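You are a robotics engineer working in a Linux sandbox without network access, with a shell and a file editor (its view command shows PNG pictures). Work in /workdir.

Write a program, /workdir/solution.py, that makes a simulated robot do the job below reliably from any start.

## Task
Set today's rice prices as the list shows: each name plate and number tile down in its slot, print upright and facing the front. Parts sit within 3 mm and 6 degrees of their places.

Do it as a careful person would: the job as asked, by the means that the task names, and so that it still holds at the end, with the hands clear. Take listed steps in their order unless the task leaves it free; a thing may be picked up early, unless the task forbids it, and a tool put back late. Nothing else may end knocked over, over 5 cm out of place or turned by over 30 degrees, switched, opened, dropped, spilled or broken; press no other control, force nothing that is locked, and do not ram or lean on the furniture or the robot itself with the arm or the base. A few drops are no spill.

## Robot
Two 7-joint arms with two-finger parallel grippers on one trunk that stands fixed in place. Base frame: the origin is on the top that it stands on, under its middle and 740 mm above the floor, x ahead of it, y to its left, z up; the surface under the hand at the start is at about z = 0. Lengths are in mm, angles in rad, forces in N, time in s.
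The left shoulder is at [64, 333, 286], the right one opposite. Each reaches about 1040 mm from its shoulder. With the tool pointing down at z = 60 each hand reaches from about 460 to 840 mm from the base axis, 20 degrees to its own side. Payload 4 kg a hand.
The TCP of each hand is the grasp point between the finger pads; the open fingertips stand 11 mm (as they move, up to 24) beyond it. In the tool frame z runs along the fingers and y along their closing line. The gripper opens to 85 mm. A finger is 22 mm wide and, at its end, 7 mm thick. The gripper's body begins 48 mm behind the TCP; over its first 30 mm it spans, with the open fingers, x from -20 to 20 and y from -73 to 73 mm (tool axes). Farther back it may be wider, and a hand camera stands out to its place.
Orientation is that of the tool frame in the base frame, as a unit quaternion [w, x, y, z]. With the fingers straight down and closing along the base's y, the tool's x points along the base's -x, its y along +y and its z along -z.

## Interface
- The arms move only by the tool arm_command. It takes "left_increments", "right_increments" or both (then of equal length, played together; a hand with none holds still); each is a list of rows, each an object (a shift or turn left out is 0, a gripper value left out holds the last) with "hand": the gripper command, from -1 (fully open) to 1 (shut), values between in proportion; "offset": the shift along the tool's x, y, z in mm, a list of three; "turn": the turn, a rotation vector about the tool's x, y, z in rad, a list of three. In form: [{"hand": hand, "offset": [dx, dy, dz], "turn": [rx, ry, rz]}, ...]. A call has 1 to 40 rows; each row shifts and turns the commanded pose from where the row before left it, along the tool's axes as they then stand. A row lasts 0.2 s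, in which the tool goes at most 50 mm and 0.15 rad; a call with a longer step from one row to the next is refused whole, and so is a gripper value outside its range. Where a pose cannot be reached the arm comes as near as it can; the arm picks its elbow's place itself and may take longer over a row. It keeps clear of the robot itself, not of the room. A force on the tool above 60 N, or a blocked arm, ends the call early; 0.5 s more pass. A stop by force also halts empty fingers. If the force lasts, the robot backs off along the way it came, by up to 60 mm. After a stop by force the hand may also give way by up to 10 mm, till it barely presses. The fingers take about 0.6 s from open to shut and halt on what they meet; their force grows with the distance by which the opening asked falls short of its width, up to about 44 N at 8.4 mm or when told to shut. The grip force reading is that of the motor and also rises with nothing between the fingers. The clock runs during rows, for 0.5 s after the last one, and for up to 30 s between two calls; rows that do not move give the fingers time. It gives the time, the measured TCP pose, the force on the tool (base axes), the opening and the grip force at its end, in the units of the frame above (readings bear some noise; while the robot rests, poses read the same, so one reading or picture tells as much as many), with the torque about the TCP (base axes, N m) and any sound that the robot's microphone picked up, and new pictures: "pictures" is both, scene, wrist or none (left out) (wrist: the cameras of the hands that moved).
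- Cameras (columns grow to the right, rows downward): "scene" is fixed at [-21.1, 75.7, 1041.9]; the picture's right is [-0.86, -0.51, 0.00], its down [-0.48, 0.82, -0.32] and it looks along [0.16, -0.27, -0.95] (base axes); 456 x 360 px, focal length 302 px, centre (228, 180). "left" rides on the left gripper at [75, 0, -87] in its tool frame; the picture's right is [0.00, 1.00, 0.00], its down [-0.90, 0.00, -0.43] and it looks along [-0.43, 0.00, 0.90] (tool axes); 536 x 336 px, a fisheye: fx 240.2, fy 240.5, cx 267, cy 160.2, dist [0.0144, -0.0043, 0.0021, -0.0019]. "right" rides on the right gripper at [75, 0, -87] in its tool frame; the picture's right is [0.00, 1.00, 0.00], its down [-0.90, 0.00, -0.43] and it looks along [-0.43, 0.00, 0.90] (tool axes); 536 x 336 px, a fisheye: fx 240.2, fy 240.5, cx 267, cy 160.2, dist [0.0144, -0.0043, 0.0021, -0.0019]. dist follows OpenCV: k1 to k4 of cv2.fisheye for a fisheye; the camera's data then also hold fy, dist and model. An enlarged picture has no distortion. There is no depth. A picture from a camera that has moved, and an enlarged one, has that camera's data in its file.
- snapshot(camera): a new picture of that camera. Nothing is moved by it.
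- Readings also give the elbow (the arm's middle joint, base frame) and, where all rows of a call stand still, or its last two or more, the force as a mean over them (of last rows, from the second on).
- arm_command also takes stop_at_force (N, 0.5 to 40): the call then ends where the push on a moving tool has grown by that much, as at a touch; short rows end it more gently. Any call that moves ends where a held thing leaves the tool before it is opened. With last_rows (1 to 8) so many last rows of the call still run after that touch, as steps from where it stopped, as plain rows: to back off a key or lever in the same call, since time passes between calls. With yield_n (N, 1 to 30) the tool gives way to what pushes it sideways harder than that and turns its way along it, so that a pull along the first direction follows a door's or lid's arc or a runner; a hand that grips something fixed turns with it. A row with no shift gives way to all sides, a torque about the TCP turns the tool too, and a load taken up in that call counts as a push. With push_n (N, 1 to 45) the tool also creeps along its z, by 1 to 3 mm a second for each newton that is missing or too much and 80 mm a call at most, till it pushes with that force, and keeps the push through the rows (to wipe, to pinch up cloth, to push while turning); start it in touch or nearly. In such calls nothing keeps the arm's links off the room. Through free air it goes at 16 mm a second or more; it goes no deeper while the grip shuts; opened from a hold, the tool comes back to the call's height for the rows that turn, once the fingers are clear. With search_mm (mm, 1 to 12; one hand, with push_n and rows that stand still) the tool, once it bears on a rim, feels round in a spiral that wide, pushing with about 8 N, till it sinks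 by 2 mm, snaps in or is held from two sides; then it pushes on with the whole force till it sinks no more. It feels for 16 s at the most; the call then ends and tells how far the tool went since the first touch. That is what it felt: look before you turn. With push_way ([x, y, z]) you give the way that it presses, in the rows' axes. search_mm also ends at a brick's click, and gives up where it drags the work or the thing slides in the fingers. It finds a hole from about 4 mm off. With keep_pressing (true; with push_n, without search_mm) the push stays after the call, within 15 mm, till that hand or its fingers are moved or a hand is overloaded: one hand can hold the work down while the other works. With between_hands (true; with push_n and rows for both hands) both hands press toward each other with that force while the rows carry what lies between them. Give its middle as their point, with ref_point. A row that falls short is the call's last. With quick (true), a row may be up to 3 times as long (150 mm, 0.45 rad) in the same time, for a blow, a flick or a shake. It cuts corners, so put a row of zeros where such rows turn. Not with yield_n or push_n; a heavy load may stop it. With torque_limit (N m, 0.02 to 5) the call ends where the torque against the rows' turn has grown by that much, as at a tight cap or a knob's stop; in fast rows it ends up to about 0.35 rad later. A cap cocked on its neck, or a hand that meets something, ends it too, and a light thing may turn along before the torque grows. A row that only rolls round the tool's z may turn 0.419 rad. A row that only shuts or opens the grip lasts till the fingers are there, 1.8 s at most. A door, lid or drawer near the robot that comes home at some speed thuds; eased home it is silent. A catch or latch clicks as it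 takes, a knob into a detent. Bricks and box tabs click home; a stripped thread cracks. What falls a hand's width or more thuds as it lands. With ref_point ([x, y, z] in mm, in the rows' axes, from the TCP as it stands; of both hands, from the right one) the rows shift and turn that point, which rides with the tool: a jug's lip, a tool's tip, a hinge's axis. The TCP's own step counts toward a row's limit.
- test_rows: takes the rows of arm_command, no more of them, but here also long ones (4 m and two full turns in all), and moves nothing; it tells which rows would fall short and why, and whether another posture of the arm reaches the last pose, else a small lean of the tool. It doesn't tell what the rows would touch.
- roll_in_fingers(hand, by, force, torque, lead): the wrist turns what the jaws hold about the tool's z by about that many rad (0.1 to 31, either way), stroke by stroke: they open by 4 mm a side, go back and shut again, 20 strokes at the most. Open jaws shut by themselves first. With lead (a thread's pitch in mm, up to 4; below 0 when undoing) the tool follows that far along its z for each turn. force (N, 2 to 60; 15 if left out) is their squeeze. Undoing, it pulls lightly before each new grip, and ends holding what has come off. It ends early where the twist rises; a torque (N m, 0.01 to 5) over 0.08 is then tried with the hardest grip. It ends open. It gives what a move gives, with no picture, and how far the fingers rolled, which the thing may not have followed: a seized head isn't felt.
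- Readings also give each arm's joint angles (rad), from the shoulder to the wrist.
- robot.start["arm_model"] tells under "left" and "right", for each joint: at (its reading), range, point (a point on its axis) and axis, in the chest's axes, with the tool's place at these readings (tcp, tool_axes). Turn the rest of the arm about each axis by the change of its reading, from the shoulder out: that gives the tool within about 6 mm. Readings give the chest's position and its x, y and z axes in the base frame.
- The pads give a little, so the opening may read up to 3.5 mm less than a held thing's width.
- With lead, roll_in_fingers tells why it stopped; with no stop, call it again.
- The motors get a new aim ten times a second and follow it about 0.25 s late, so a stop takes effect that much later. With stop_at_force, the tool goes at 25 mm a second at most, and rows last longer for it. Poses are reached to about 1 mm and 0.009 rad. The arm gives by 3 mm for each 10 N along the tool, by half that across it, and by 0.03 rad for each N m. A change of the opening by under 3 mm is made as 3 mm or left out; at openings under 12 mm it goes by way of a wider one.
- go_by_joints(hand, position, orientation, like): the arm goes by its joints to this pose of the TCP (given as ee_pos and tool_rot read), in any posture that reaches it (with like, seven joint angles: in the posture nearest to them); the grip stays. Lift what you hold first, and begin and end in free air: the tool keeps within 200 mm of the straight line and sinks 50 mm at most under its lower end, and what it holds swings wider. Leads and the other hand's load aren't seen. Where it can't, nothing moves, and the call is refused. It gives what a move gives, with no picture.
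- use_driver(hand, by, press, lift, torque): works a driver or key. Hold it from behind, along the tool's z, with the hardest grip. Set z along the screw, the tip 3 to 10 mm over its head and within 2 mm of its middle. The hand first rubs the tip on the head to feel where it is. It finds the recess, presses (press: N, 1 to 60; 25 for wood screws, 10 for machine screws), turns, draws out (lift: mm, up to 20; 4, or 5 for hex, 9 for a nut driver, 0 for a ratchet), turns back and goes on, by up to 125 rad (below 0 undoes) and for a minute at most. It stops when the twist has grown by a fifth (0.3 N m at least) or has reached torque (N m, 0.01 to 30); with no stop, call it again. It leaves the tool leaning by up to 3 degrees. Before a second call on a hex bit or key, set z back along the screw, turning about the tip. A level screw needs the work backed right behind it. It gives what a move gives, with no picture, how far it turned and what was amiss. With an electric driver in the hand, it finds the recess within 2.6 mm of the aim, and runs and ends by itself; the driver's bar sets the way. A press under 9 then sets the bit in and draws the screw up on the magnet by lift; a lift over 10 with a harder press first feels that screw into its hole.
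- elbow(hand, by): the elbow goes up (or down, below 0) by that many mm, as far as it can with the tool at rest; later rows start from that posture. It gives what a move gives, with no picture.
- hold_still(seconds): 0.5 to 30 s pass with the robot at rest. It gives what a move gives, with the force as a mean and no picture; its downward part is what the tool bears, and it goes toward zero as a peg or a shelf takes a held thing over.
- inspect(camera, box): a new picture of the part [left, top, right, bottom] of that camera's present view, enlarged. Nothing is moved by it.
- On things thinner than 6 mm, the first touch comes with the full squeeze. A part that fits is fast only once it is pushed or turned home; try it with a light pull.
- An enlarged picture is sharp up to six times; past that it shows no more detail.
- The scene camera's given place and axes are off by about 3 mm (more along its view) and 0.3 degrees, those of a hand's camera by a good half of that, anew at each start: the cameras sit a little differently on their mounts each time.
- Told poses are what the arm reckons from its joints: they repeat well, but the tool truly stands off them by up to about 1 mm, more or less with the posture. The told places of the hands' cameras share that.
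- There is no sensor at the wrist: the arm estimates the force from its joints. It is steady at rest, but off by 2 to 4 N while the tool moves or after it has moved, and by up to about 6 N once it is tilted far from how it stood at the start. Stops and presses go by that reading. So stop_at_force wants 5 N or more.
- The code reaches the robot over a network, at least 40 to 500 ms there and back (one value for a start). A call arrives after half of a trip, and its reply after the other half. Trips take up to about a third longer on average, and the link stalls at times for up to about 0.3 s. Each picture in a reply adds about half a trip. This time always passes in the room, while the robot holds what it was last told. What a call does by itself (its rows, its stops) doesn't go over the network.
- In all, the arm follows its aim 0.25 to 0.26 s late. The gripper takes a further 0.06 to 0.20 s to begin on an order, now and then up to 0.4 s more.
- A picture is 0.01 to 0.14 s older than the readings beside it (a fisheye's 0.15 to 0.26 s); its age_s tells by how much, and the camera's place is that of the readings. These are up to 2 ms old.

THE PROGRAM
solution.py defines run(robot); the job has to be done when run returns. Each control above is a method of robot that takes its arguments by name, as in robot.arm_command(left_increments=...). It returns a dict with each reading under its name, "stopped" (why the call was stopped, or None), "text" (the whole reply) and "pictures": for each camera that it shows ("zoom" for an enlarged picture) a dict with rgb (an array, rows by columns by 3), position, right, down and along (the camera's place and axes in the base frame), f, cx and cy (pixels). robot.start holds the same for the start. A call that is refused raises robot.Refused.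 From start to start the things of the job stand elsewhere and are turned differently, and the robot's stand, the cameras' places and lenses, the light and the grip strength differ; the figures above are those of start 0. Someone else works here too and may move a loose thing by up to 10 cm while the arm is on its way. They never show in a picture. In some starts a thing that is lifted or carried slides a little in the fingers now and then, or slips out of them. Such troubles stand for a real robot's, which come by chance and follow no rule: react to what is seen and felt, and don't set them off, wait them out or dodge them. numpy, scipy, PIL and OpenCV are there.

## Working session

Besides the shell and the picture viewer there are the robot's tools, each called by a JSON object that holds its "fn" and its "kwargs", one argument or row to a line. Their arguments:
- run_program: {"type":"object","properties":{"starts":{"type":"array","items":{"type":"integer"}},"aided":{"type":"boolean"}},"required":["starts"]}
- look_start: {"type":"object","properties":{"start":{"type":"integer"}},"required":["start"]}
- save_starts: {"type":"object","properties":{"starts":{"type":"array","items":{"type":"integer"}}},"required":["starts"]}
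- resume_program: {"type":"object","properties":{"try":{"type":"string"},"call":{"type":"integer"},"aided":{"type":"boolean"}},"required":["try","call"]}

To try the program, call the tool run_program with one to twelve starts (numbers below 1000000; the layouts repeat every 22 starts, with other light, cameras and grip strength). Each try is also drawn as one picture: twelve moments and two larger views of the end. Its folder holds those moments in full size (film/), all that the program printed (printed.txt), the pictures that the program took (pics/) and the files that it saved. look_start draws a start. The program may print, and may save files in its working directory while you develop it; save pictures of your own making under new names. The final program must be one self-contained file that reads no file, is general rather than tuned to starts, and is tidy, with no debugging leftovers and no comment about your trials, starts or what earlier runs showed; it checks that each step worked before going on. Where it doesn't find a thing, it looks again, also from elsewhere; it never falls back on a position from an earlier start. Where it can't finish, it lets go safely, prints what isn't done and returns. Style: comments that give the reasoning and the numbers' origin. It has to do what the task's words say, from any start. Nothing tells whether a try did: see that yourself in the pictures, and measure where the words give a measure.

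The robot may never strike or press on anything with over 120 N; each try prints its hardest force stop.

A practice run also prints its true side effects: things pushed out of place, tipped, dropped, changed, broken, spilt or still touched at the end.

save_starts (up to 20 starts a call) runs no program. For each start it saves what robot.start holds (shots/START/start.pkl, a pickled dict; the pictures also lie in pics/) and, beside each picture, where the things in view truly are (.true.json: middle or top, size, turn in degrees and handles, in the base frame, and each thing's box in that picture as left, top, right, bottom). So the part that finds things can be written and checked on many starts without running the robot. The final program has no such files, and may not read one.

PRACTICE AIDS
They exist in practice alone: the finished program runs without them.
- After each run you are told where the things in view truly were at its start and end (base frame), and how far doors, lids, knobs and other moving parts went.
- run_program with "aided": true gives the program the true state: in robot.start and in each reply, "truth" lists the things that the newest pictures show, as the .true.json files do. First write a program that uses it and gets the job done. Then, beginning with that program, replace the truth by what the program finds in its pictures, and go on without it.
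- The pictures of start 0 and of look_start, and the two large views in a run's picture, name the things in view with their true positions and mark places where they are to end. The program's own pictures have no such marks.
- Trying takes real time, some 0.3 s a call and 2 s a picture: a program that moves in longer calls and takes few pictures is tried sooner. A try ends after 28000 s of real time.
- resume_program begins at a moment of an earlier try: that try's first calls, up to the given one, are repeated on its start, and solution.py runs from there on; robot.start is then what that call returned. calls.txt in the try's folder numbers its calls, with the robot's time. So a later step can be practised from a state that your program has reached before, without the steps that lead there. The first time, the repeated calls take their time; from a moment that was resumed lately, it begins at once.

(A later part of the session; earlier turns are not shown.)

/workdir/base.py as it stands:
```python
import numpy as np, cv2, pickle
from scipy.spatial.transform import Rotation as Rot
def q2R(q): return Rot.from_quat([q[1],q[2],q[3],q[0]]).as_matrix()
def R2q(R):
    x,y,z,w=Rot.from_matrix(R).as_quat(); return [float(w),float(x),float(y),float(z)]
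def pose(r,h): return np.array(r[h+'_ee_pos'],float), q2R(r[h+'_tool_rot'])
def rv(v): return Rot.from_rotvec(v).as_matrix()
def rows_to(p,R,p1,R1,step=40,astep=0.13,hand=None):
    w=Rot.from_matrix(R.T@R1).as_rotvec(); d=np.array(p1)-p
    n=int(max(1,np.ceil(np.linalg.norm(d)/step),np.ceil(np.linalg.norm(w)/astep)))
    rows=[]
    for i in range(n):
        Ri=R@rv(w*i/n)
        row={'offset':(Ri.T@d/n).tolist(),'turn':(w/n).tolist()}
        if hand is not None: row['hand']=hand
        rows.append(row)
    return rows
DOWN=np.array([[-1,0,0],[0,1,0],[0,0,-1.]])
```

View /workdir/runs/003_start0/film.png

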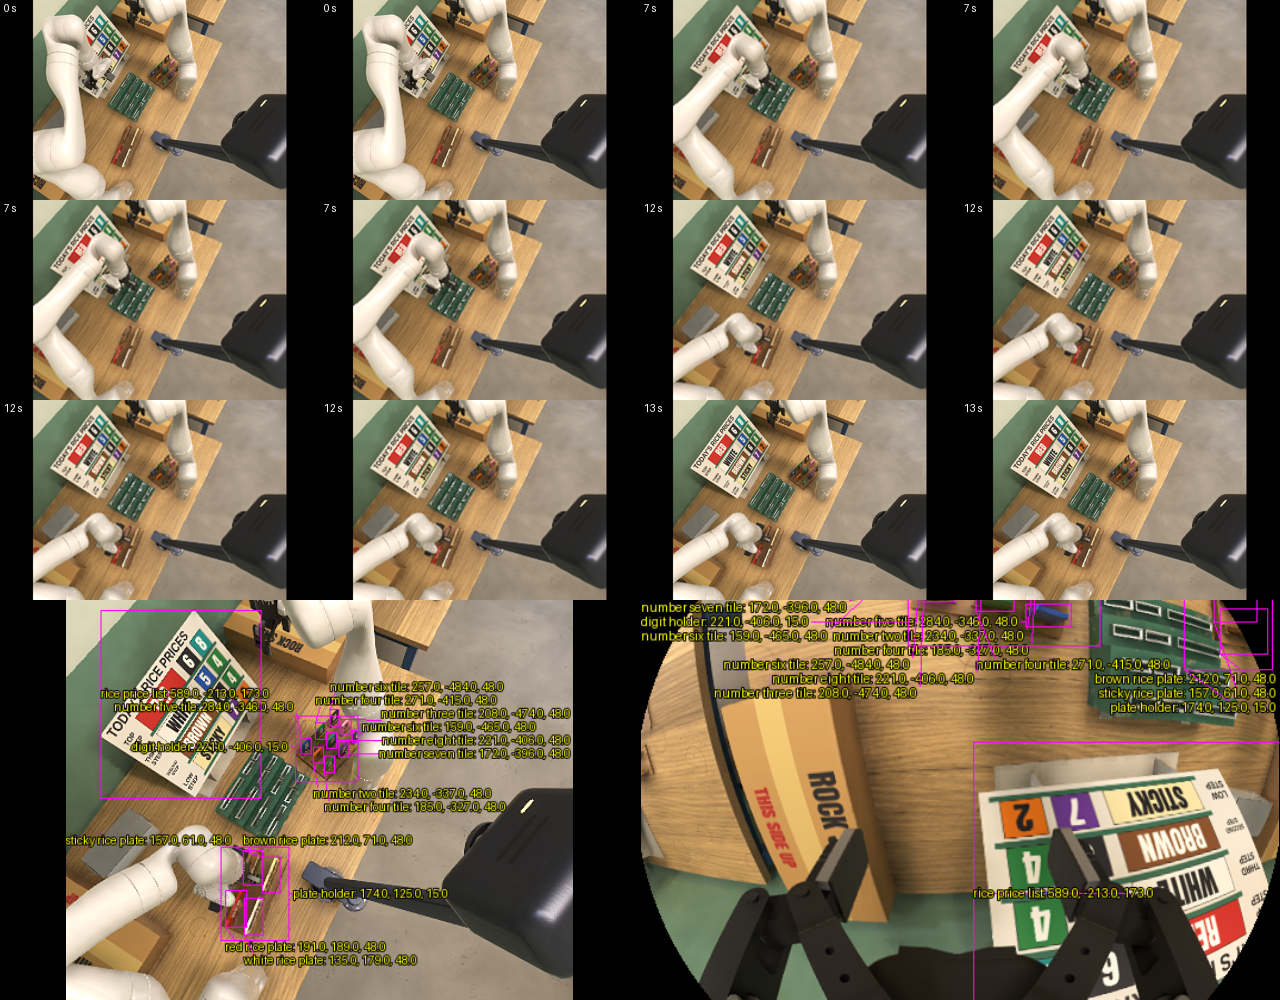

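```bash
cd /workdir; cat > sheet.py <<'E'
import cv2,sys,numpy as np
def sheet(ims,out,cols=3,scale=1.0,labels=None):
    ims=[cv2.resize(i,None,fx=scale,fy=scale,interpolation=cv2.INTER_CUBIC) if scale!=1 else i for i in ims]
    rows=[]
    W=max(i.shape[1] for i in ims)
    for k in range(0,len(ims),cols):
        g=ims[k:k+cols]; H=max(i.shape[0] for i in g)
        row=np.zeros((H,W*cols,3),'u1')
        for j,i in enumerate(g):
            row[:i.shape[0],j*W:j*W+i.shape[1]]=i
            if labels: cv2.putText(row,str(labels[k+j]),(j*W+4,16),0,0.55,(0,255,255),2)
        rows.append(row)
    cv2.imwrite(out,np.vstack(rows))
if __name__=='__main__':
    f=sys.argv[4:]
    sheet([cv2.imread(x) for x in f],sys.argv[1],int(sys.argv[2]),float(sys.argv[3]),[x.split('/')[-1] for x in f])
E
P=runs/003_start0/pics; python3 sheet.py view/a.png 3 1 $P/{002,006,010,013,016,020}_left.png $P/{007,014,017,021,004}_zoom.png
```

```text
(no output)
```

View /workdir/view/a.png

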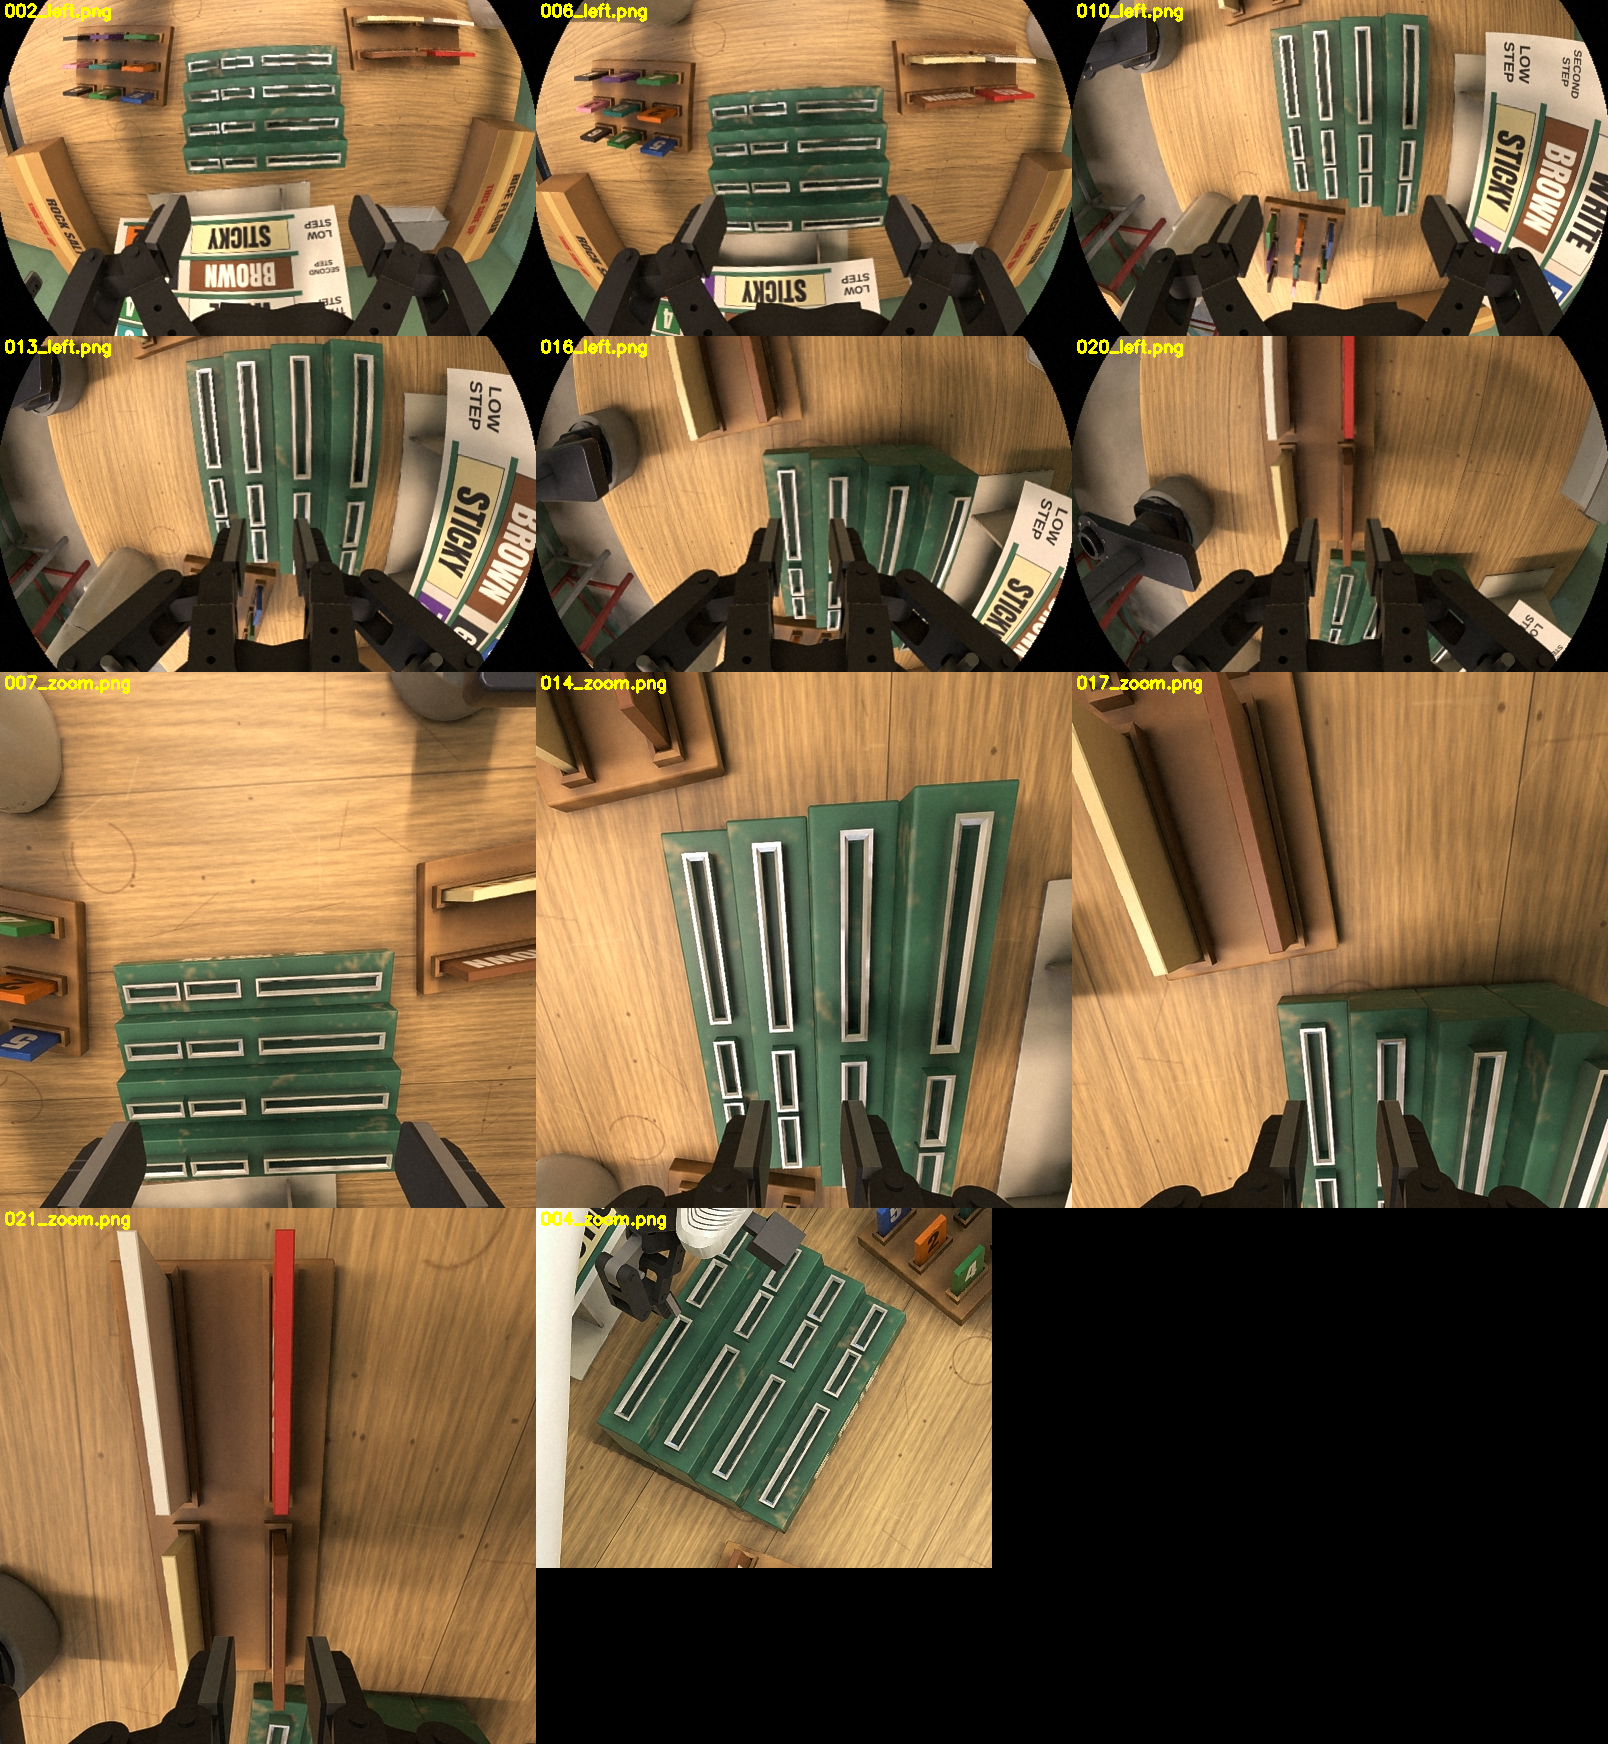

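```bash
cd /workdir; cat > cam.py <<'E'
import numpy as np, cv2, json
def load(png):
    c=json.load(open(png.replace('.png','.json')))
    for k in ('position','right','down','along','dist'):
        if k in c: c[k]=np.array(c[k])
    c['rgb']=cv2.imread(png)[...,::-1].copy()
    return c
def project(c,P):
    D=np.asarray(P,float)-c['position']
    x,y,z=D@c['right'],D@c['down'],D@c['along']
    if c.get('model')=='fisheye':
        r=np.hypot(x,y); t=np.arctan2(r,z); k=c['dist']; t2=t*t
        s=t*(1+t2*(k[0]+t2*(k[1]+t2*(k[2]+t2*k[3]))))/np.maximum(r,1e-9)
    else: s=1/z
    return np.stack([c['f']*x*s+c['cx'],c.get('fy',c['f'])*y*s+c['cy']],-1)
def ray(c,uv):
    uv=np.asarray(uv,float)
    x=(uv[...,0]-c['cx'])/c['f']; y=(uv[...,1]-c['cy'])/c.get('fy',c['f']); z=np.ones_like(x)
    if c.get('model')=='fisheye':
        d=np.hypot(x,y); t=d.copy(); k=c['dist']
        for _ in range(6):
            t2=t*t; t=d/(1+t2*(k[0]+t2*(k[1]+t2*(k[2]+t2*k[3]))))
        s=np.sin(t)/np.maximum(d,1e-9); x,y,z=x*s,y*s,np.cos(t)
    v=x[...,None]*c['right']+y[...,None]*c['down']+z[...,None]*c['along']
    return v/np.linalg.norm(v,axis=-1,keepdims=True)
def tri(obs):
    A=np.zeros((3,3));b=np.zeros(3)
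    for c,uv in obs:
        v=ray(c,uv); M=np.eye(3)-np.outer(v,v); A+=M; b+=M@c['position']
    P=np.linalg.solve(A,b)
    return P,[np.round(project(c,P)-uv,1).tolist() for c,uv in obs]
E
cat > t2.py <<'E'
from cam import *
P='runs/003_start0/pics/'
a=load(P+'007_zoom.png'); b=load(P+'014_zoom.png'); d=load(P+'017_zoom.png')
A=lambda x,y:(a,(x,y-672)); B=lambda x,y:(b,(x-536,y-672))
pts={'r0 front left':[A(381,972),B(681,854)],'r0 back left':[A(382,988),B(708,852)],'r0 front right':[A(256,978),B(710,1024)],
'r1 front left':[A(385,1032),B(752,843)],'r1 fr right':[A(259,1038),B(771,1031)],'r1 back right':[A(259,1055),B(793,1031)],
'r2 front left':[A(389,1092),B(840,830)],'r2 fr right':[A(262,1099),B(842,1041)],
'r3 front left':[A(393,1153),B(955,814)],'r3 back left':[A(394,1169),B(995,812)],'r3 fr right':[A(265,1160),B(930,1053)],
's0 fl':[A(393,953),B(661,833)],'s1 fl':[A(396,1011),B(727,821)],'s2 fl':[A(400,1069),B(808,806)],
'd0a fl':[A(241,979),B(713,1042)],'d0a fr':[A(184,982),B(723,1099)],'d1a fl':[A(243,1039),B(772,1049)],'d1a fr':[A(186,1042),B(778,1111)],'d1b fr':[A(125,1045),B(782,1168)],}
for k,o in pts.items():
    p,e=tri(o); print(k,np.round(p,1),e)
E
python3 t2.py
```

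```text
r0 front left [225.3 -31.3  34.6] [[-1.1, 0.4], [-0.9, -1.6]]
r0 back left [240.5 -28.6  31.1] [[-2.6, 1.0], [-2.2, -4.0]]
r0 front right [ 231.1 -139.6   35.1] [[-1.5, 1.0], [-1.3, -1.8]]
r1 front left [271.8 -28.1  57.7] [[-1.3, 0.4], [-1.0, -2.2]]
r1 fr right [ 278.1 -136.9   58.2] [[-1.5, 1.1], [-1.4, -2.0]]
r1 back right [ 293.2 -136.6   59.8] [[-1.1, 0.9], [-1.1, -1.5]]
r2 front left [317.8 -25.3  81.4] [[-1.6, 0.6], [-1.2, -3.0]]
r2 fr right [ 323.4 -133.9   85.2] [[-1.3, 1.2], [-1.4, -1.9]]
r3 front left [363.8 -22.8 105.8] [[-1.9, 0.9], [-1.5, -4.3]]
r3 back left [377.7 -22.2 110.7] [[-2.9, 1.5], [-2.6, -6.7]]
r3 fr right [ 367.9 -131.   110.9] [[-1.0, 1.3], [-1.7, -2.0]]
s0 fl [211.  -19.   22.6] [[-0.8, 0.2], [-0.6, -1.1]]
s1 fl [256.9 -16.3  44.5] [[-0.8, 0.2], [-0.6, -1.2]]
s2 fl [302.5 -13.3  67.2] [[-1.2, 0.3], [-0.8, -2.1]]
d0a fl [ 231.9 -153.    36.6] [[-1.9, 1.4], [-1.6, -2.2]]
d0a fr [ 234.8 -202.7   36.2] [[-1.8, 1.5], [-1.4, -2.0]]
d1a fl [ 278.6 -150.4   58.5] [[-1.0, 0.8], [-0.9, -1.4]]
d1a fr [ 281.3 -200.    59.5] [[-1.1, 1.0], [-1.0, -1.4]]
d1b fr [ 283.3 -252.5   61.9] [[-1.0, 1.0], [-0.9, -1.3]]
```

```bash
cd /workdir; cat base.py > solution.py; cat >> solution.py <<'E'
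def project(c,P):
    D=np.asarray(P,float)-c['position']
    x,y,z=D@c['right'],D@c['down'],D@c['along']
    r=np.hypot(x,y); t=np.arctan2(r,z); k=c['dist']; t2=t*t
    s=t*(1+t2*(k[0]+t2*(k[1]+t2*(k[2]+t2*k[3]))))/np.maximum(r,1e-9)
    return np.stack([c['f']*x*s+c['cx'],c.get('fy',c['f'])*y*s+c['cy']],-1)
def run(robot):
    r=robot.start; shots=[]; h='left'
    def go(p1,R1,**k):
        nonlocal r
        p,R=pose(r,h)
        rows=rows_to(p,R,p1,R1,hand=k.pop('hand',None))+[{}]*3
        r=robot.arm_command(**{h+'_increments':rows},**k)
        p,R=pose(r,h)
        print(h,'err',np.round(p-p1,1),np.round(Rot.from_matrix(R.T@R1).as_rotvec(),4),r['stopped'],r['clock'],r[h+'_joint angles'],r[h+'_ft_force'])
    def zoom(P,half):
        p,R=pose(r,h); c=dict(robot.start['pictures'][h])
        c.update(position=p+R@[75,0,-87],right=R@[0,1,0],down=R@[-.902,0,-.431],along=R@[-.431,0,.902])
        u,v=project(c,P); box=[int(max(0,u-half)),int(max(0,v-half)),int(min(536,u+half)),int(min(336,v+half))]
        try:
            s=robot.inspect(camera=h,box=box); print(box,s['text'])
        except robot.Refused as e: print('refused',box,e)
    Rz=lambda a: rv([0,0,np.radians(a)]); Ry=lambda a: rv([0,np.radians(a),0]); Rx=lambda a: rv([np.radians(a),0,0])
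    B=[305,-140,70]
    go([330,-130,330],DOWN)
    go([330,-170,330],Ry(-50)@DOWN); robot.snapshot(camera=h); zoom([580,-213,190],160)
    go([270,-130,250],Ry(-10)@DOWN); zoom(B,110); zoom([235,-200,35],45); zoom([235,-85,35],50)
    go([330,-140,220],DOWN); zoom(B,125)
    go([330,-250,220],DOWN); zoom(B,125); zoom([221,-406,50],90)
    go([300,-300,200],Rz(-60)@DOWN); zoom([221,-406,50],100)
    go([300,-100,200],Rz(-87)@DOWN); zoom(B,140)
    go([300,-200,200],Rx(-30)@Rz(-87)@DOWN,hand=0.4); zoom(B,140); robot.inspect(camera=h,box=[212,160,322,270])
    go([280,-60,140],Rz(-87)@DOWN); zoom([286,-82,58],70)
    go([200,100,170],Rz(-80)@DOWN); zoom([174,125,40],150)
    go([250,100,250],Rz(-30)@DOWN); zoom([174,125,40],110)
    go([230,0,250],Rz(-10)@DOWN); zoom([174,125,40],90)
    go([350,0,300],DOWN,hand=0.85); robot.inspect(camera=h,box=[212,160,322,270]); print(r['text'])
    robot.inspect(camera='scene',box=[90,100,190,200])
E
```

```text
(no output)
```

{"fn": "run_program", "kwargs": {
  "starts": [0]
}}

```text
start 0: the program ran to its end; ended at 32 s after 31 calls; force stops 0; side effects: none; picture: runs/004_start0/film.png
truly, at the start (base frame, mm): red rice plate middle [191.0, 189.0, 48.0], turned -80.0 degrees; white rice plate middle [135.0, 179.0, 48.0], turned -80.0 degrees; brown rice plate middle [212.0, 71.0, 48.0], turned -80.0 degrees; sticky rice plate middle [157.0, 61.0, 48.0], turned -80.0 degrees; number five tile middle [284.0, -346.0, 48.0], turned -101.0 degrees; number two tile middle [234.0, -337.0, 48.0], turned -101.0 degrees; number four tile middle [185.0, -327.0, 48.0], turned -101.0 degrees; number four tile middle [271.0, -415.0, 48.0], turned -101.0 degrees; number eight tile middle [221.0, -406.0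, 48.0], turned -101.0 degrees; number seven tile middle [172.0, -396.0, 48.0], turned -101.0 degrees; number six tile middle [257.0, -484.0, 48.0], turned -101.0 degrees; number six tile middle [159.0, -465.0, 48.0], turned -101.0 degrees; rice price list middle [589.0, -213.0, 173.0], turned -84.0 degrees; number three tile middle [208.0, -474.0, 48.0], turned -101.0 degrees; digit holder middle [221.0, -406.0, 15.0], turned -101.0 degrees; salt carton middle [577.0, -697.0, 45.0], turned -86.0 degrees
truly, at the end (base frame, mm): red rice plate middle [191.0, 189.0, 48.0], turned -80.0 degrees; white rice plate middle [135.0, 179.0, 48.0], turned -80.0 degrees; brown rice plate middle [212.0, 71.0, 48.0], turned -80.0 degrees; sticky rice plate middle [157.0, 61.0, 48.0], turned -80.0 degrees; number five tile middle [284.0, -346.0, 48.0], turned -101.0 degrees; number two tile middle [234.0, -337.0, 48.0], turned -101.0 degrees; number four tile middle [185.0, -327.0, 48.0], turned -101.0 degrees; number four tile middle [271.0, -415.0, 48.0], turned -101.0 degrees; number eight tile middle [221.0, -406.0, 48.0], turned -101.0 degrees; number seven tile middle [172.0, -396.0, 48.0], turned -101.0 degrees; number six tile middle [257.0, -484.0, 48.0], turned -101.0 degrees; number six tile middle [159.0, -465.0, 48.0], turned -101.0 degrees; number three tile middle [208.0, -474.0, 48.0], turned -101.0 degrees; rice price list middle [589.0, -213.0, 173.0], turned -84.0 degrees; right clip middle [584.0, 114.0, 53.0], turned to -0.0 degrees (shut 0.0, open 100.0); plate holder middle [174.0, 125.0, 15.0], turned -80.0 degrees
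truly, parts that move: right clip turns from 0 (shut) to 100 (open) degrees: -0 at the start, -0 to -0 on the way, -0 at the end
, 1.499, 1.986] [0.3, 0.7, -0.2]
[246, 0, 496, 231] 0.86 times; it has an f, cx and cy of its own
[39, 0, 219, 124] 1.12 times; it has an f, cx and cy of its own
left err [ 0.2 -0.2 -0.2] [ 0.0035 -0.002  -0.0018] None 14.7 [1.162, 1.04, -0.197, 0.511, 0.173, 1.6, 2.934] [1.2, 1.2, 0.1]
[64, 71, 264, 271] 1.82 times; it has an f, cx and cy of its own
left err [-0.8  0.  -0.2] [-0.0015  0.0042  0.0014] None 17.4 [0.494, 0.752, -1.033, 1.487, 0.658, 1.274, 3.06] [1.3, 0.5, -0.9]
[130, 29, 410, 309] 1.45 times; it has an f, cx and cy of its own
left err [0.8 0.1 0. ] [-0.0034 -0.0059 -0.0002] None 19.6 [0.314, 0.826, -1.204, 1.705, 0.944, 0.702, 2.855] [0.0, 0.9, -2.8]
[142, 0, 422, 135] 1.40 times; it has an f, cx and cy of its own
left err [-0.4 -0.4 -0.9] [ 0.0028  0.0029 -0.    ] None 22.1 [0.401, 0.815, -1.119, 1.735, 0.812, 1.127, 2.883] [-0.3, 0.4, 0.4]
[203, 108, 343, 248] 3.56 times; it has an f, cx and cy of its own
left err [-0.1  0.2 -0.3] [ 0.0018 -0.0041 -0.0032] None 24.5 [-0.058, 0.527, -1.473, 2.22, 0.649, 0.977, 2.738] [0.7, -0.1, 0.7]
[93, 0, 393, 254] 1.26 times; it has an f, cx and cy of its own
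left err [0.4 0.3 0.9] [-0.0072  0.004   0.006 ] None 27.3 [-0.323, 0.312, -1.461, 1.984, 0.34, 1.138, 2.382] [-1.1, -0.3, -0.5]
[144, 0, 364, 159] 1.90 times; it has an f, cx and cy of its own
left err [-1.  -0.1 -0.9] [ 0.0058 -0.0025  0.0023] None 29.4 [0.295, 0.414, -1.105, 1.785, 0.398, 1.196, 1.798] [0.8, 0.2, -0.9]
[267, 0, 447, 147] 1.95 times; it has an f, cx and cy of its own
left err [0.5 0.3 0.7] [-0.006  0.    -0.004] None 31.6 [0.208, 0.501, -1.018, 1.468, 0.424, 1.405, 1.908] [0.9, 0.5, -0.1]
clock: 31.6
left_ee_pos: [350.5, 0.3, 300.7]
left_tool_rot: [0.0, 0.002, 1.0, -0.003]
left_ft_force: [0.9, 0.5, -0.1]
left_mean force: [0.84, 0.6, 0.0]
left_wrist_torque: [-0.12, 0.09, 0.11]
left_gripper_width: 7.2
left_grasp_force: 0.0
left_joint angles: [0.208, 0.501, -1.018, 1.468, 0.424, 1.405, 1.908]
left_elbow: [254.9, 298.1, 658.0]
right_ee_pos: [428.8, -457.6, 328.1]
right_tool_rot: [0.001, -0.001, 1.0, -0.001]
right_ft_force: [0.1, -0.6, -0.1]
right_mean force: [0.04, -0.47, -0.09]
right_wrist_torque: [0.05, -0.01, 0.03]
right_gripper_width: 85.1
right_grasp_force: 0.1
right_joint angles: [0.501, 0.293, 1.119, 1.597, -0.267, 1.417, -2.498]
right_elbow: [175.9, -276.9, 687.1]
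left joints allow a turn about the tool's z of: [1.745, -5.411]
chest position: [-0.1, 0.0, 285.7]
chest axes: [[1.0, 0.0, 0.0], [0.0, 1.0, 0.0], [0.0, 0.0, 1.0]]
```

```bash
cd /workdir; P=runs/004_start0/pics; ls $P | grep png | tr '\n' ' '; Z=($(ls $P/*zoom.png)); python3 sheet.py view/a.png 3 1 ${Z[@]:0:9};  python3 sheet.py view/b.png 3 1 ${Z[@]:9}
```

```text
000_left.png 000_right.png 000_scene.png 003_left.png 004_zoom.png 007_zoom.png 008_zoom.png 009_zoom.png 011_zoom.png 013_zoom.png 014_zoom.png 017_zoom.png 019_zoom.png 021_zoom.png 023_zoom.png 025_zoom.png 027_zoom.png 030_zoom.png 032_zoom.png 034_zoom.png 035_zoom.png 
```

View /workdir/view/a.png

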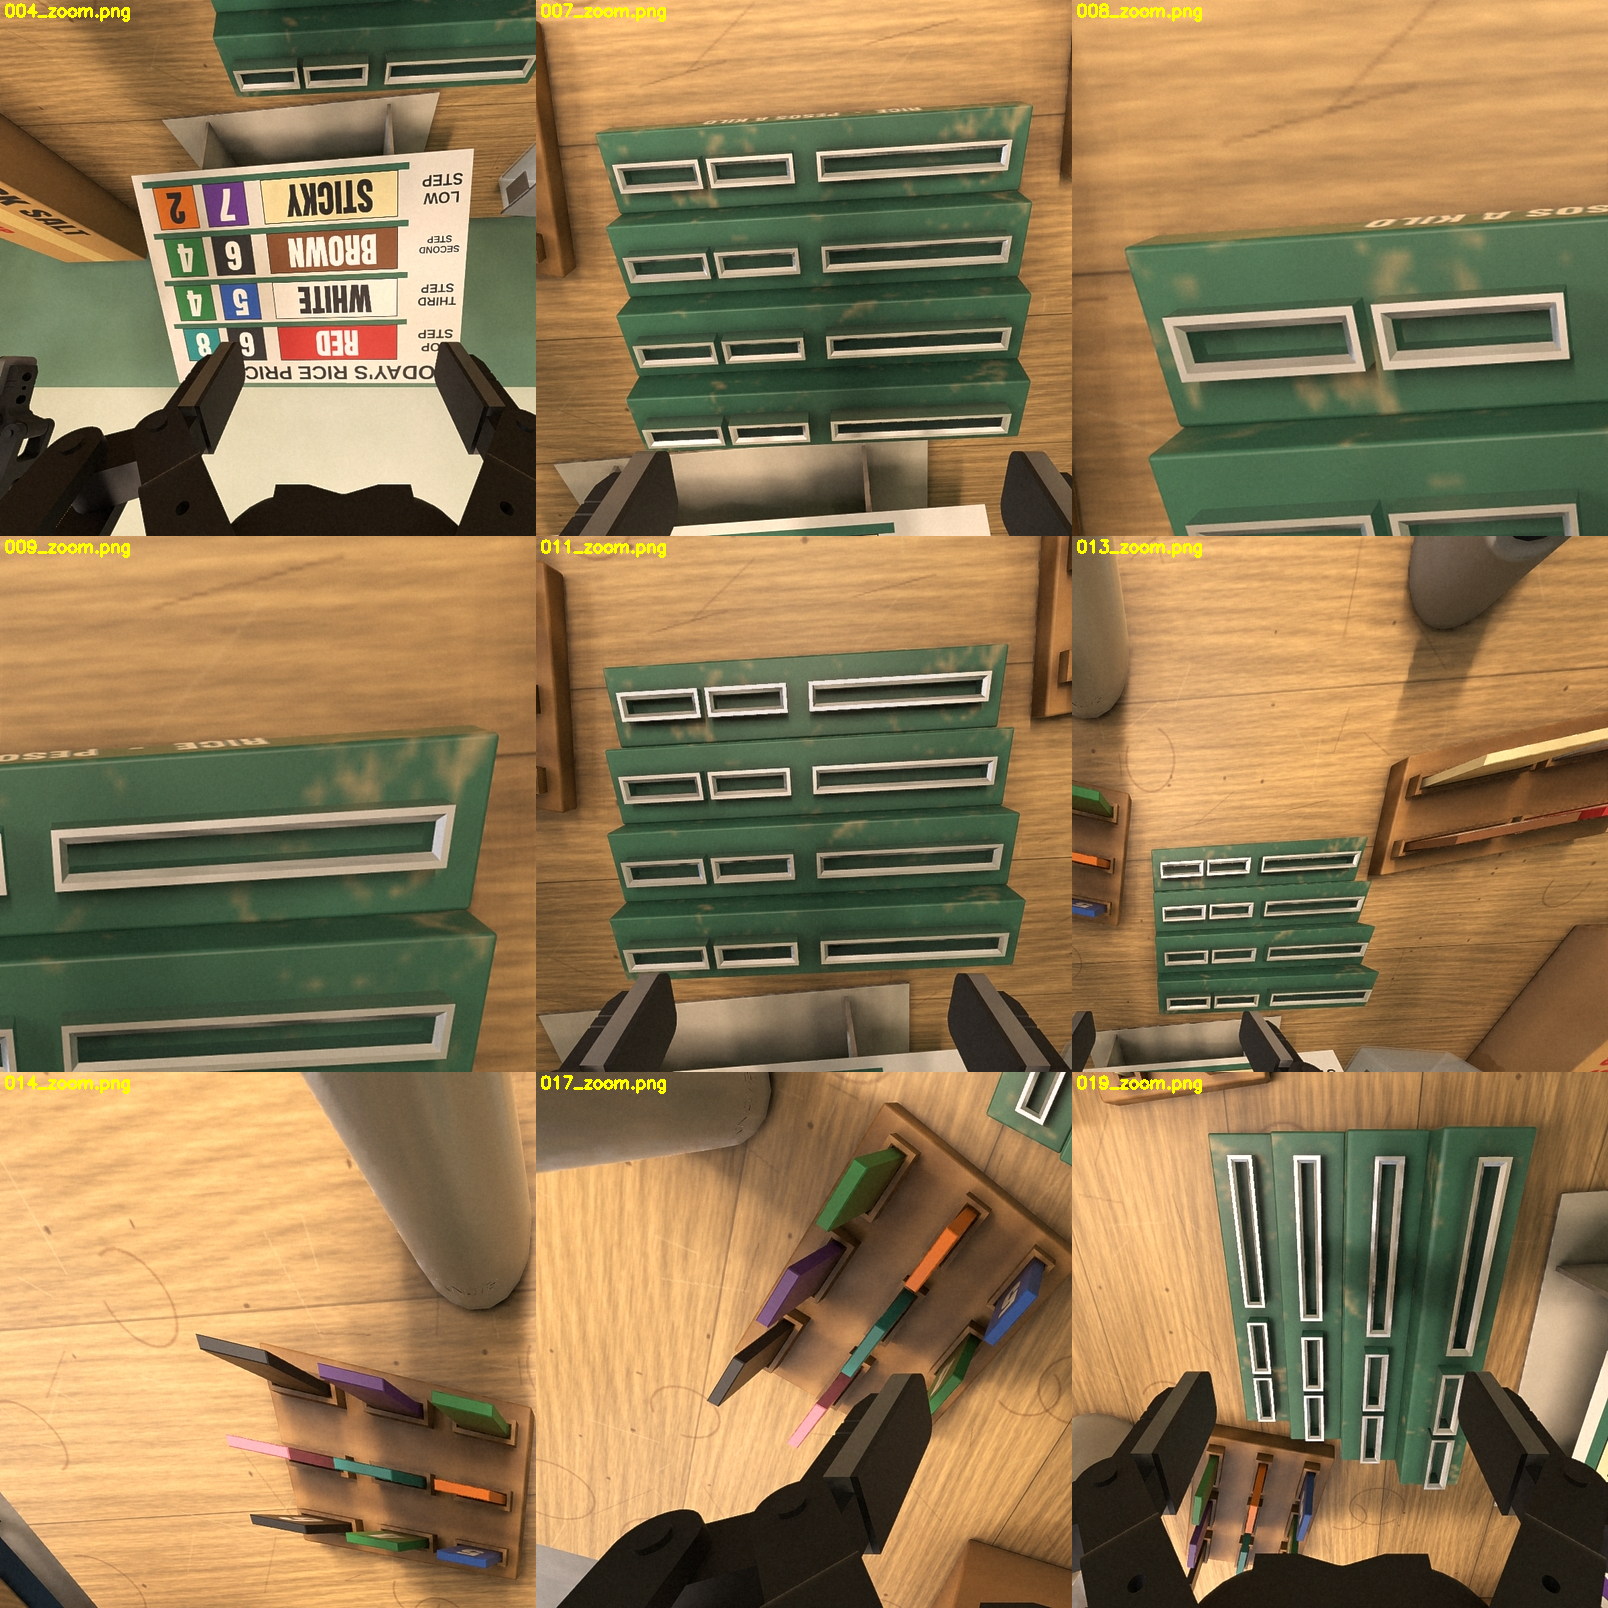

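View /workdir/view/b.png

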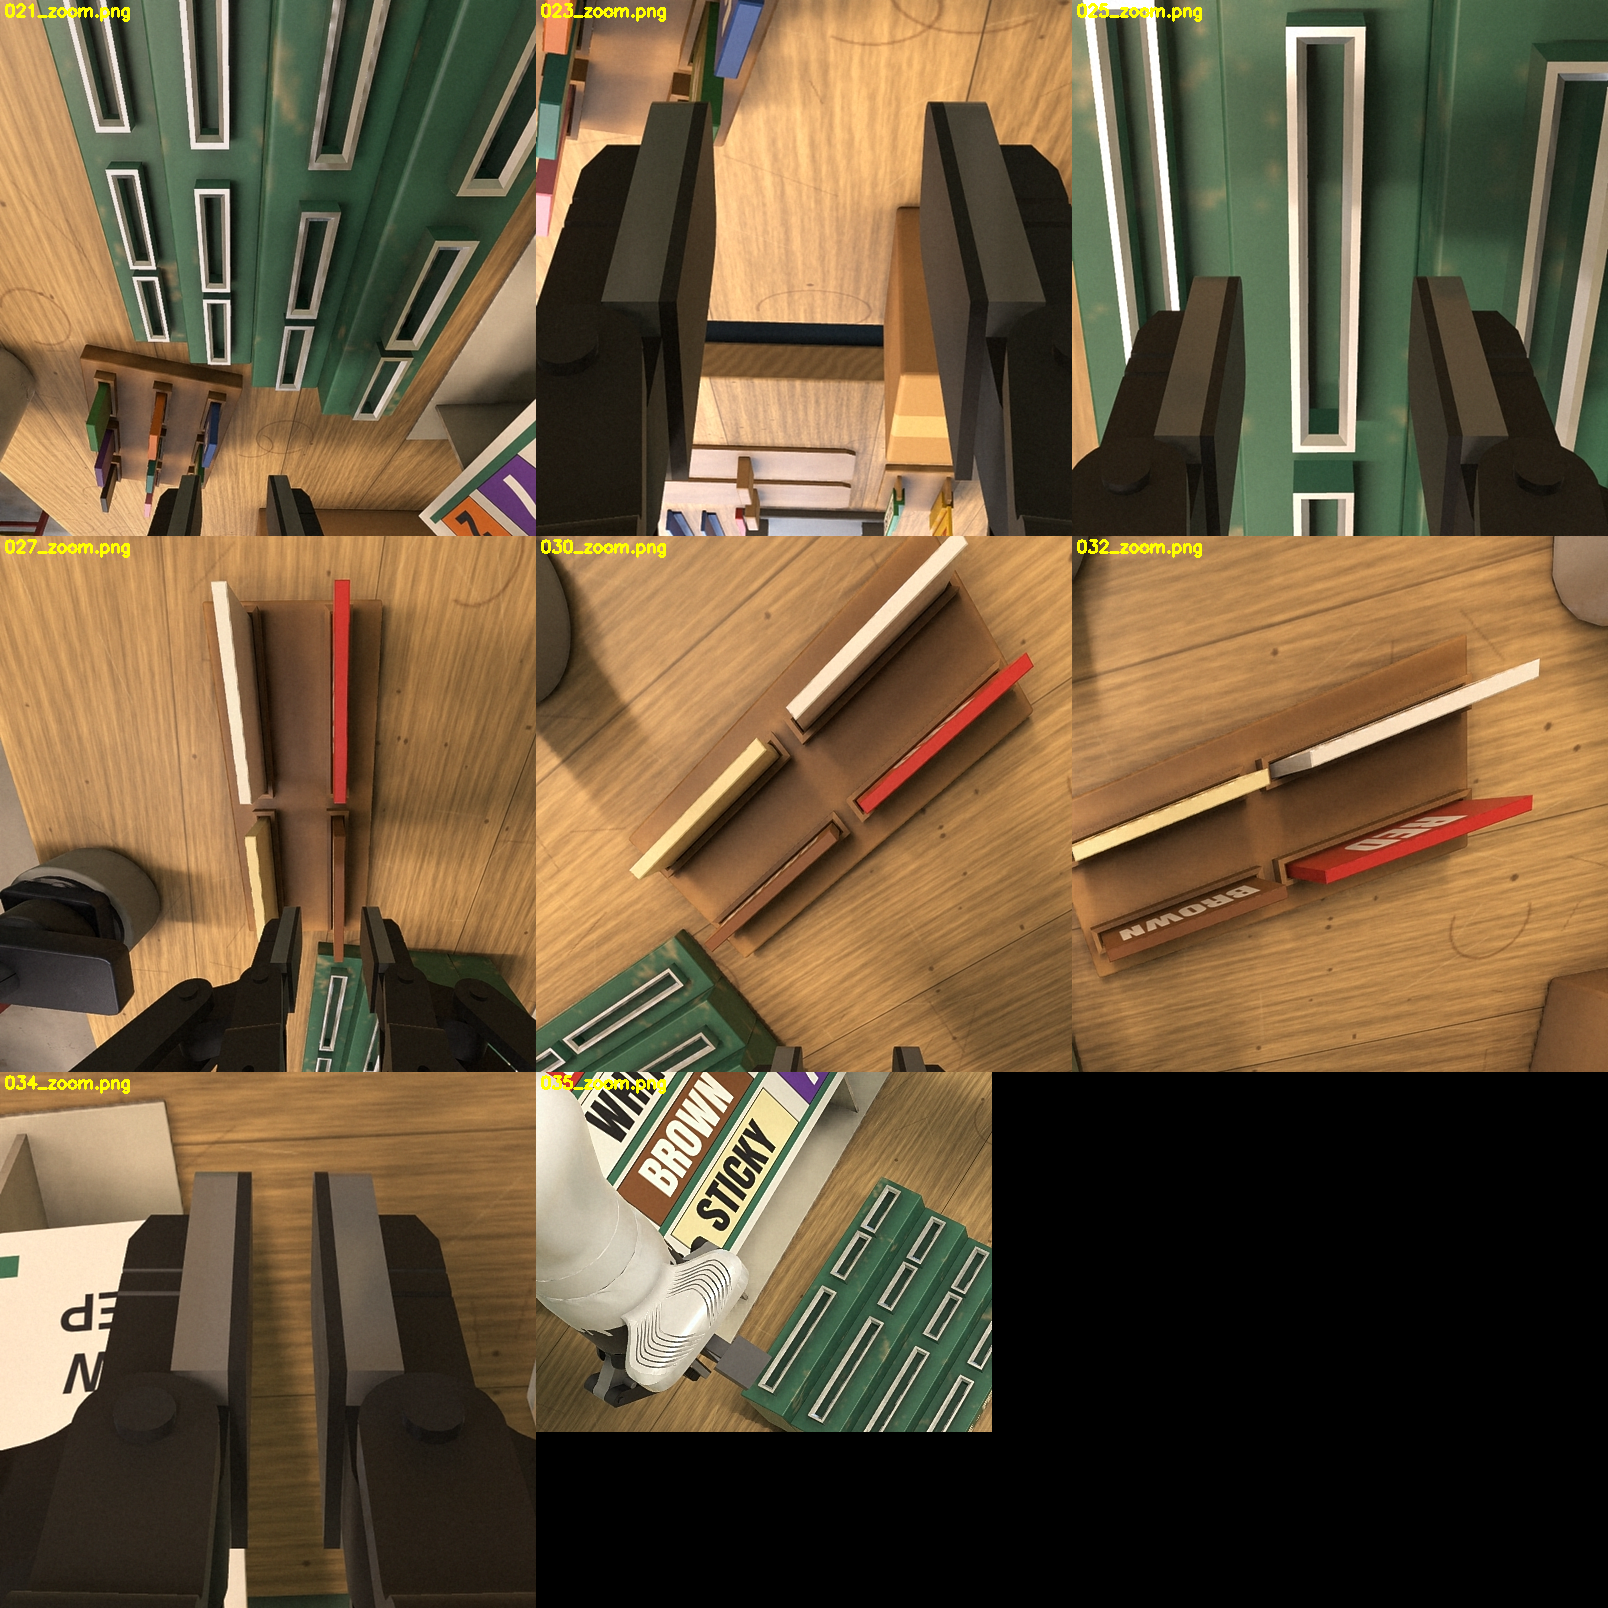

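```bash
cd /workdir; cat > t3.py <<'E'
from cam import *
from scipy.optimize import least_squares
from scipy.spatial.transform import Rotation as Rot
from scipy.ndimage import map_coordinates, gaussian_filter1d
views=[load(f'runs/004_start0/pics/{n:03d}_zoom.png') for n in (7,8,9,11,13,19,21,25,30)]+[load(f'runs/003_start0/pics/{n:03d}_zoom.png') for n in (7,14,17)]
names='x y yaw z0 pitch rise u0 u1 L0 L1 W dx dy dz rx ry rz'.split()
g=np.array([305,-137,np.radians(-86.7),35,46,24.5,-141,-49,54.5,24.5,7.5,0,0,0,0,0,0.])
g[0:2]=[311.5,-224]
def model(g):
    x,y,yaw,z0,pitch,rise,u0,u1,L0,L1,W=g[:11]
    P=[];N=[]
    for k in range(4):
        for u,L in ((u0,L0),(u1,L1),(0+3.,L1)):
            n=12 if L is L0 else 5
            for s in (-1,1):
                for t in np.linspace(-.9,.9,n): P.append([u+t*L,(k-1.5)*pitch+s*W,z0+k*rise]);N.append([0,s,0])
                for t in (-.6,0,.6): P.append([u+s*L,(k-1.5)*pitch+t*W,z0+k*rise]);N.append([s,0,0])
    R=Rot.from_rotvec([0,0,yaw]).as_matrix()
    return np.array(P)@R.T+[x,y,0],np.array(N)@R.T
def fix(c,g,e=None):
    c=dict(c); A=np.stack([c['right'],c['down'],c['along']],1)
    d=g[11:17]+(0 if e is None else e)
    c['position']=c['position']+A@d[:3]; A=A@Rot.from_rotvec(d[3:]*.01).as_matrix()
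    c['right'],c['down'],c['along']=A.T; return c
E_=np.zeros((len(views),6))
for it,reach in enumerate((4,3,2,1.5,1,1)):
    obs=[]
    P,N=model(g)
    for c0,e in zip(views,E_):
        c=fix(c0,g,e); s=np.linspace(-reach-.5,reach+.5,61)
        uv=project(c,P[:,None]+N[:,None]*s[None,:,None])
        ok=(uv>2).all((1,2))&(uv<533).all((1,2))
        I=map_coordinates(c['rgb'][...,0].astype(float),[uv[...,1],uv[...,0]],order=1)
        d=-gaussian_filter1d(I,2,axis=1,order=1); j=d.argmax(1); 
        ok&=(I[:,:30].max(1)-I[:,30:].min(1)>50)&(j>0)&(j<60)
        idx=np.nonzero(ok)[0]; obs.append((idx,uv[idx,j[idx]]))
    def res(v):
        g=v[:17]; Es=v[17:].reshape(-1,6); P,N=model(g); out=[]
        T=np.cross(N,[0,0,1])
        for c0,(idx,uv),e in zip(views,obs,Es):
            c=fix(c0,g,e); a=project(c,P[idx]); t=project(c,P[idx]+T[idx])-a; t/=np.linalg.norm(t,axis=1,keepdims=True)
            out.append((uv-a)[:,0]*t[:,1]-(uv-a)[:,1]*t[:,0])
        return np.concatenate(out+[(Es/[.5,.5,.5,.1,.1,.1]).ravel()*.5,g[11:17]/[2,2,2,.2,.2,.2]*.5])
    r=least_squares(res,np.r_[g,E_.ravel()],loss='soft_l1',f_scale=.5); g=r.x[:17]; E_=r.x[17:].reshape(-1,6)
    print(it,np.median(abs(r.fun)),dict(zip(names,np.round(g,2).tolist())),np.degrees(g[2]))
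print(np.round(E_,2))
import pickle; pickle.dump((g,E_),open('boardfit.pkl','wb'))
# body corners and inner slot from orthophotos
R=Rot.from_rotvec([0,0,g[2]]).as_matrix()
def ortho(i,z,u0,u1,v0,v1,res):
    U,V=np.meshgrid(np.arange(u0,u1,res),np.arange(v1,v0,-res)); P=np.stack([U,V,U*0+z],-1)@R.T+[g[0],g[1],0]
    uv=project(fix(views[i],g,E_[i]),P).astype('f4'); im=cv2.remap(views[i]['rgb'],uv[...,0],uv[...,1],cv2.INTER_CUBIC)
    for u in range(int(u0),int(u1)):
        if u%2==0: cv2.line(im,(int((u-u0)/res),0),(int((u-u0)/res),12 if u%10==0 else 5),(255,255,0),1)
    for v in range(int(v0),int(v1)):
        if v%2==0: cv2.line(im,(0,int((v1-v)/res)),(12 if v%10==0 else 5,int((v1-v)/res)),(255,255,0),1)
    return im
cv2.imwrite('view/a.png',np.vstack([ortho(1,g[3],-80,40,-100,-50,.1),ortho(1,g[3]-10,-80,40,-100,-40,.1)])[...,::-1])
E
python3 t3.py
```

```text
0 0.1275487637273885 {'x': 311.68, 'y': -225.66, 'yaw': -1.52, 'z0': 34.1, 'pitch': 46.02, 'rise': 24.04, 'u0': -144.15, 'u1': -51.05, 'L0': 54.72, 'L1': 24.71, 'W': 7.99, 'dx': -1.54, 'dy': -1.27, 'dz': 1.44, 'rx': -0.0, 'ry': -0.01, 'rz': 0.19} -87.08541133748662
1 0.1527191117024745 {'x': 311.7, 'y': -225.66, 'yaw': -1.52, 'z0': 34.14, 'pitch': 46.01, 'rise': 24.04, 'u0': -144.13, 'u1': -51.04, 'L0': 54.7, 'L1': 24.72, 'W': 7.99, 'dx': -1.53, 'dy': -1.21, 'dz': 1.48, 'rx': 0.01, 'ry': -0.01, 'rz': 0.18} -87.07959891648159
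2 0.17729777319459628 {'x': 311.72, 'y': -225.64, 'yaw': -1.52, 'z0': 34.05, 'pitch': 46.02, 'rise': 24.04, 'u0': -144.13, 'u1': -51.04, 'L0': 54.69, 'L1': 24.7, 'W': 7.98, 'dx': -1.5, 'dy': -1.28, 'dz': 1.56, 'rx': 0.0, 'ry': -0.01, 'rz': 0.17} -87.07502965255837
3 0.20527710670059174 {'x': 311.73, 'y': -225.64, 'yaw': -1.52, 'z0': 34.03, 'pitch': 46.01, 'rise': 24.03, 'u0': -144.12, 'u1': -51.04, 'L0': 54.68, 'L1': 24.7, 'W': 7.98, 'dx': -1.48, 'dy': -1.29, 'dz': 1.61, 'rx': -0.0, 'ry': -0.02, 'rz': 0.16} -87.07080016044986
4 0.20199191187194618 {'x': 311.72, 'y': -225.62, 'yaw': -1.52, 'z0': 34.0, 'pitch': 46.0, 'rise': 24.03, 'u0': -144.1, 'u1': -51.02, 'L0': 54.67, 'L1': 24.69, 'W': 7.97, 'dx': -1.5, 'dy': -1.34, 'dz': 1.66, 'rx': -0.02, 'ry': -0.02, 'rz': 0.17} -87.07478919863206
5 0.20191060528750632 {'x': 311.72, 'y': -225.61, 'yaw': -1.52, 'z0': 34.0, 'pitch': 46.0, 'rise': 24.03, 'u0': -144.09, 'u1': -51.02, 'L0': 54.67, 'L1': 24.69, 'W': 7.97, 'dx': -1.49, 'dy': -1.36, 'dz': 1.68, 'rx': -0.02, 'ry': -0.01, 'rz': 0.17} -87.07516581210295
[[ 0.04 -0.08  0.05 -0.02  0.02  0.03]
 [-0.06 -0.25  0.26 -0.02 -0.    0.01]
 [ 0.03 -0.24  0.28 -0.01 -0.01  0.03]
 [-0.02  0.01 -0.08 -0.03  0.02  0.03]
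 [ 0.04  0.17  0.1  -0.04  0.07 -0.  ]
 [-0.1   0.11  0.06 -0.   -0.02 -0.02]
 [ 0.16  0.07  0.46  0.16 -0.01  0.02]
 [-0.13 -0.11 -0.32  0.05 -0.02 -0.03]
 [-0.17 -0.05 -0.14  0.01 -0.04  0.  ]
 [ 0.14  0.43 -0.26 -0.08  0.01  0.05]
 [-0.11  0.07 -0.05  0.07 -0.02 -0.04]
 [ 0.1  -0.14 -0.18 -0.02  0.   -0.05]]
```

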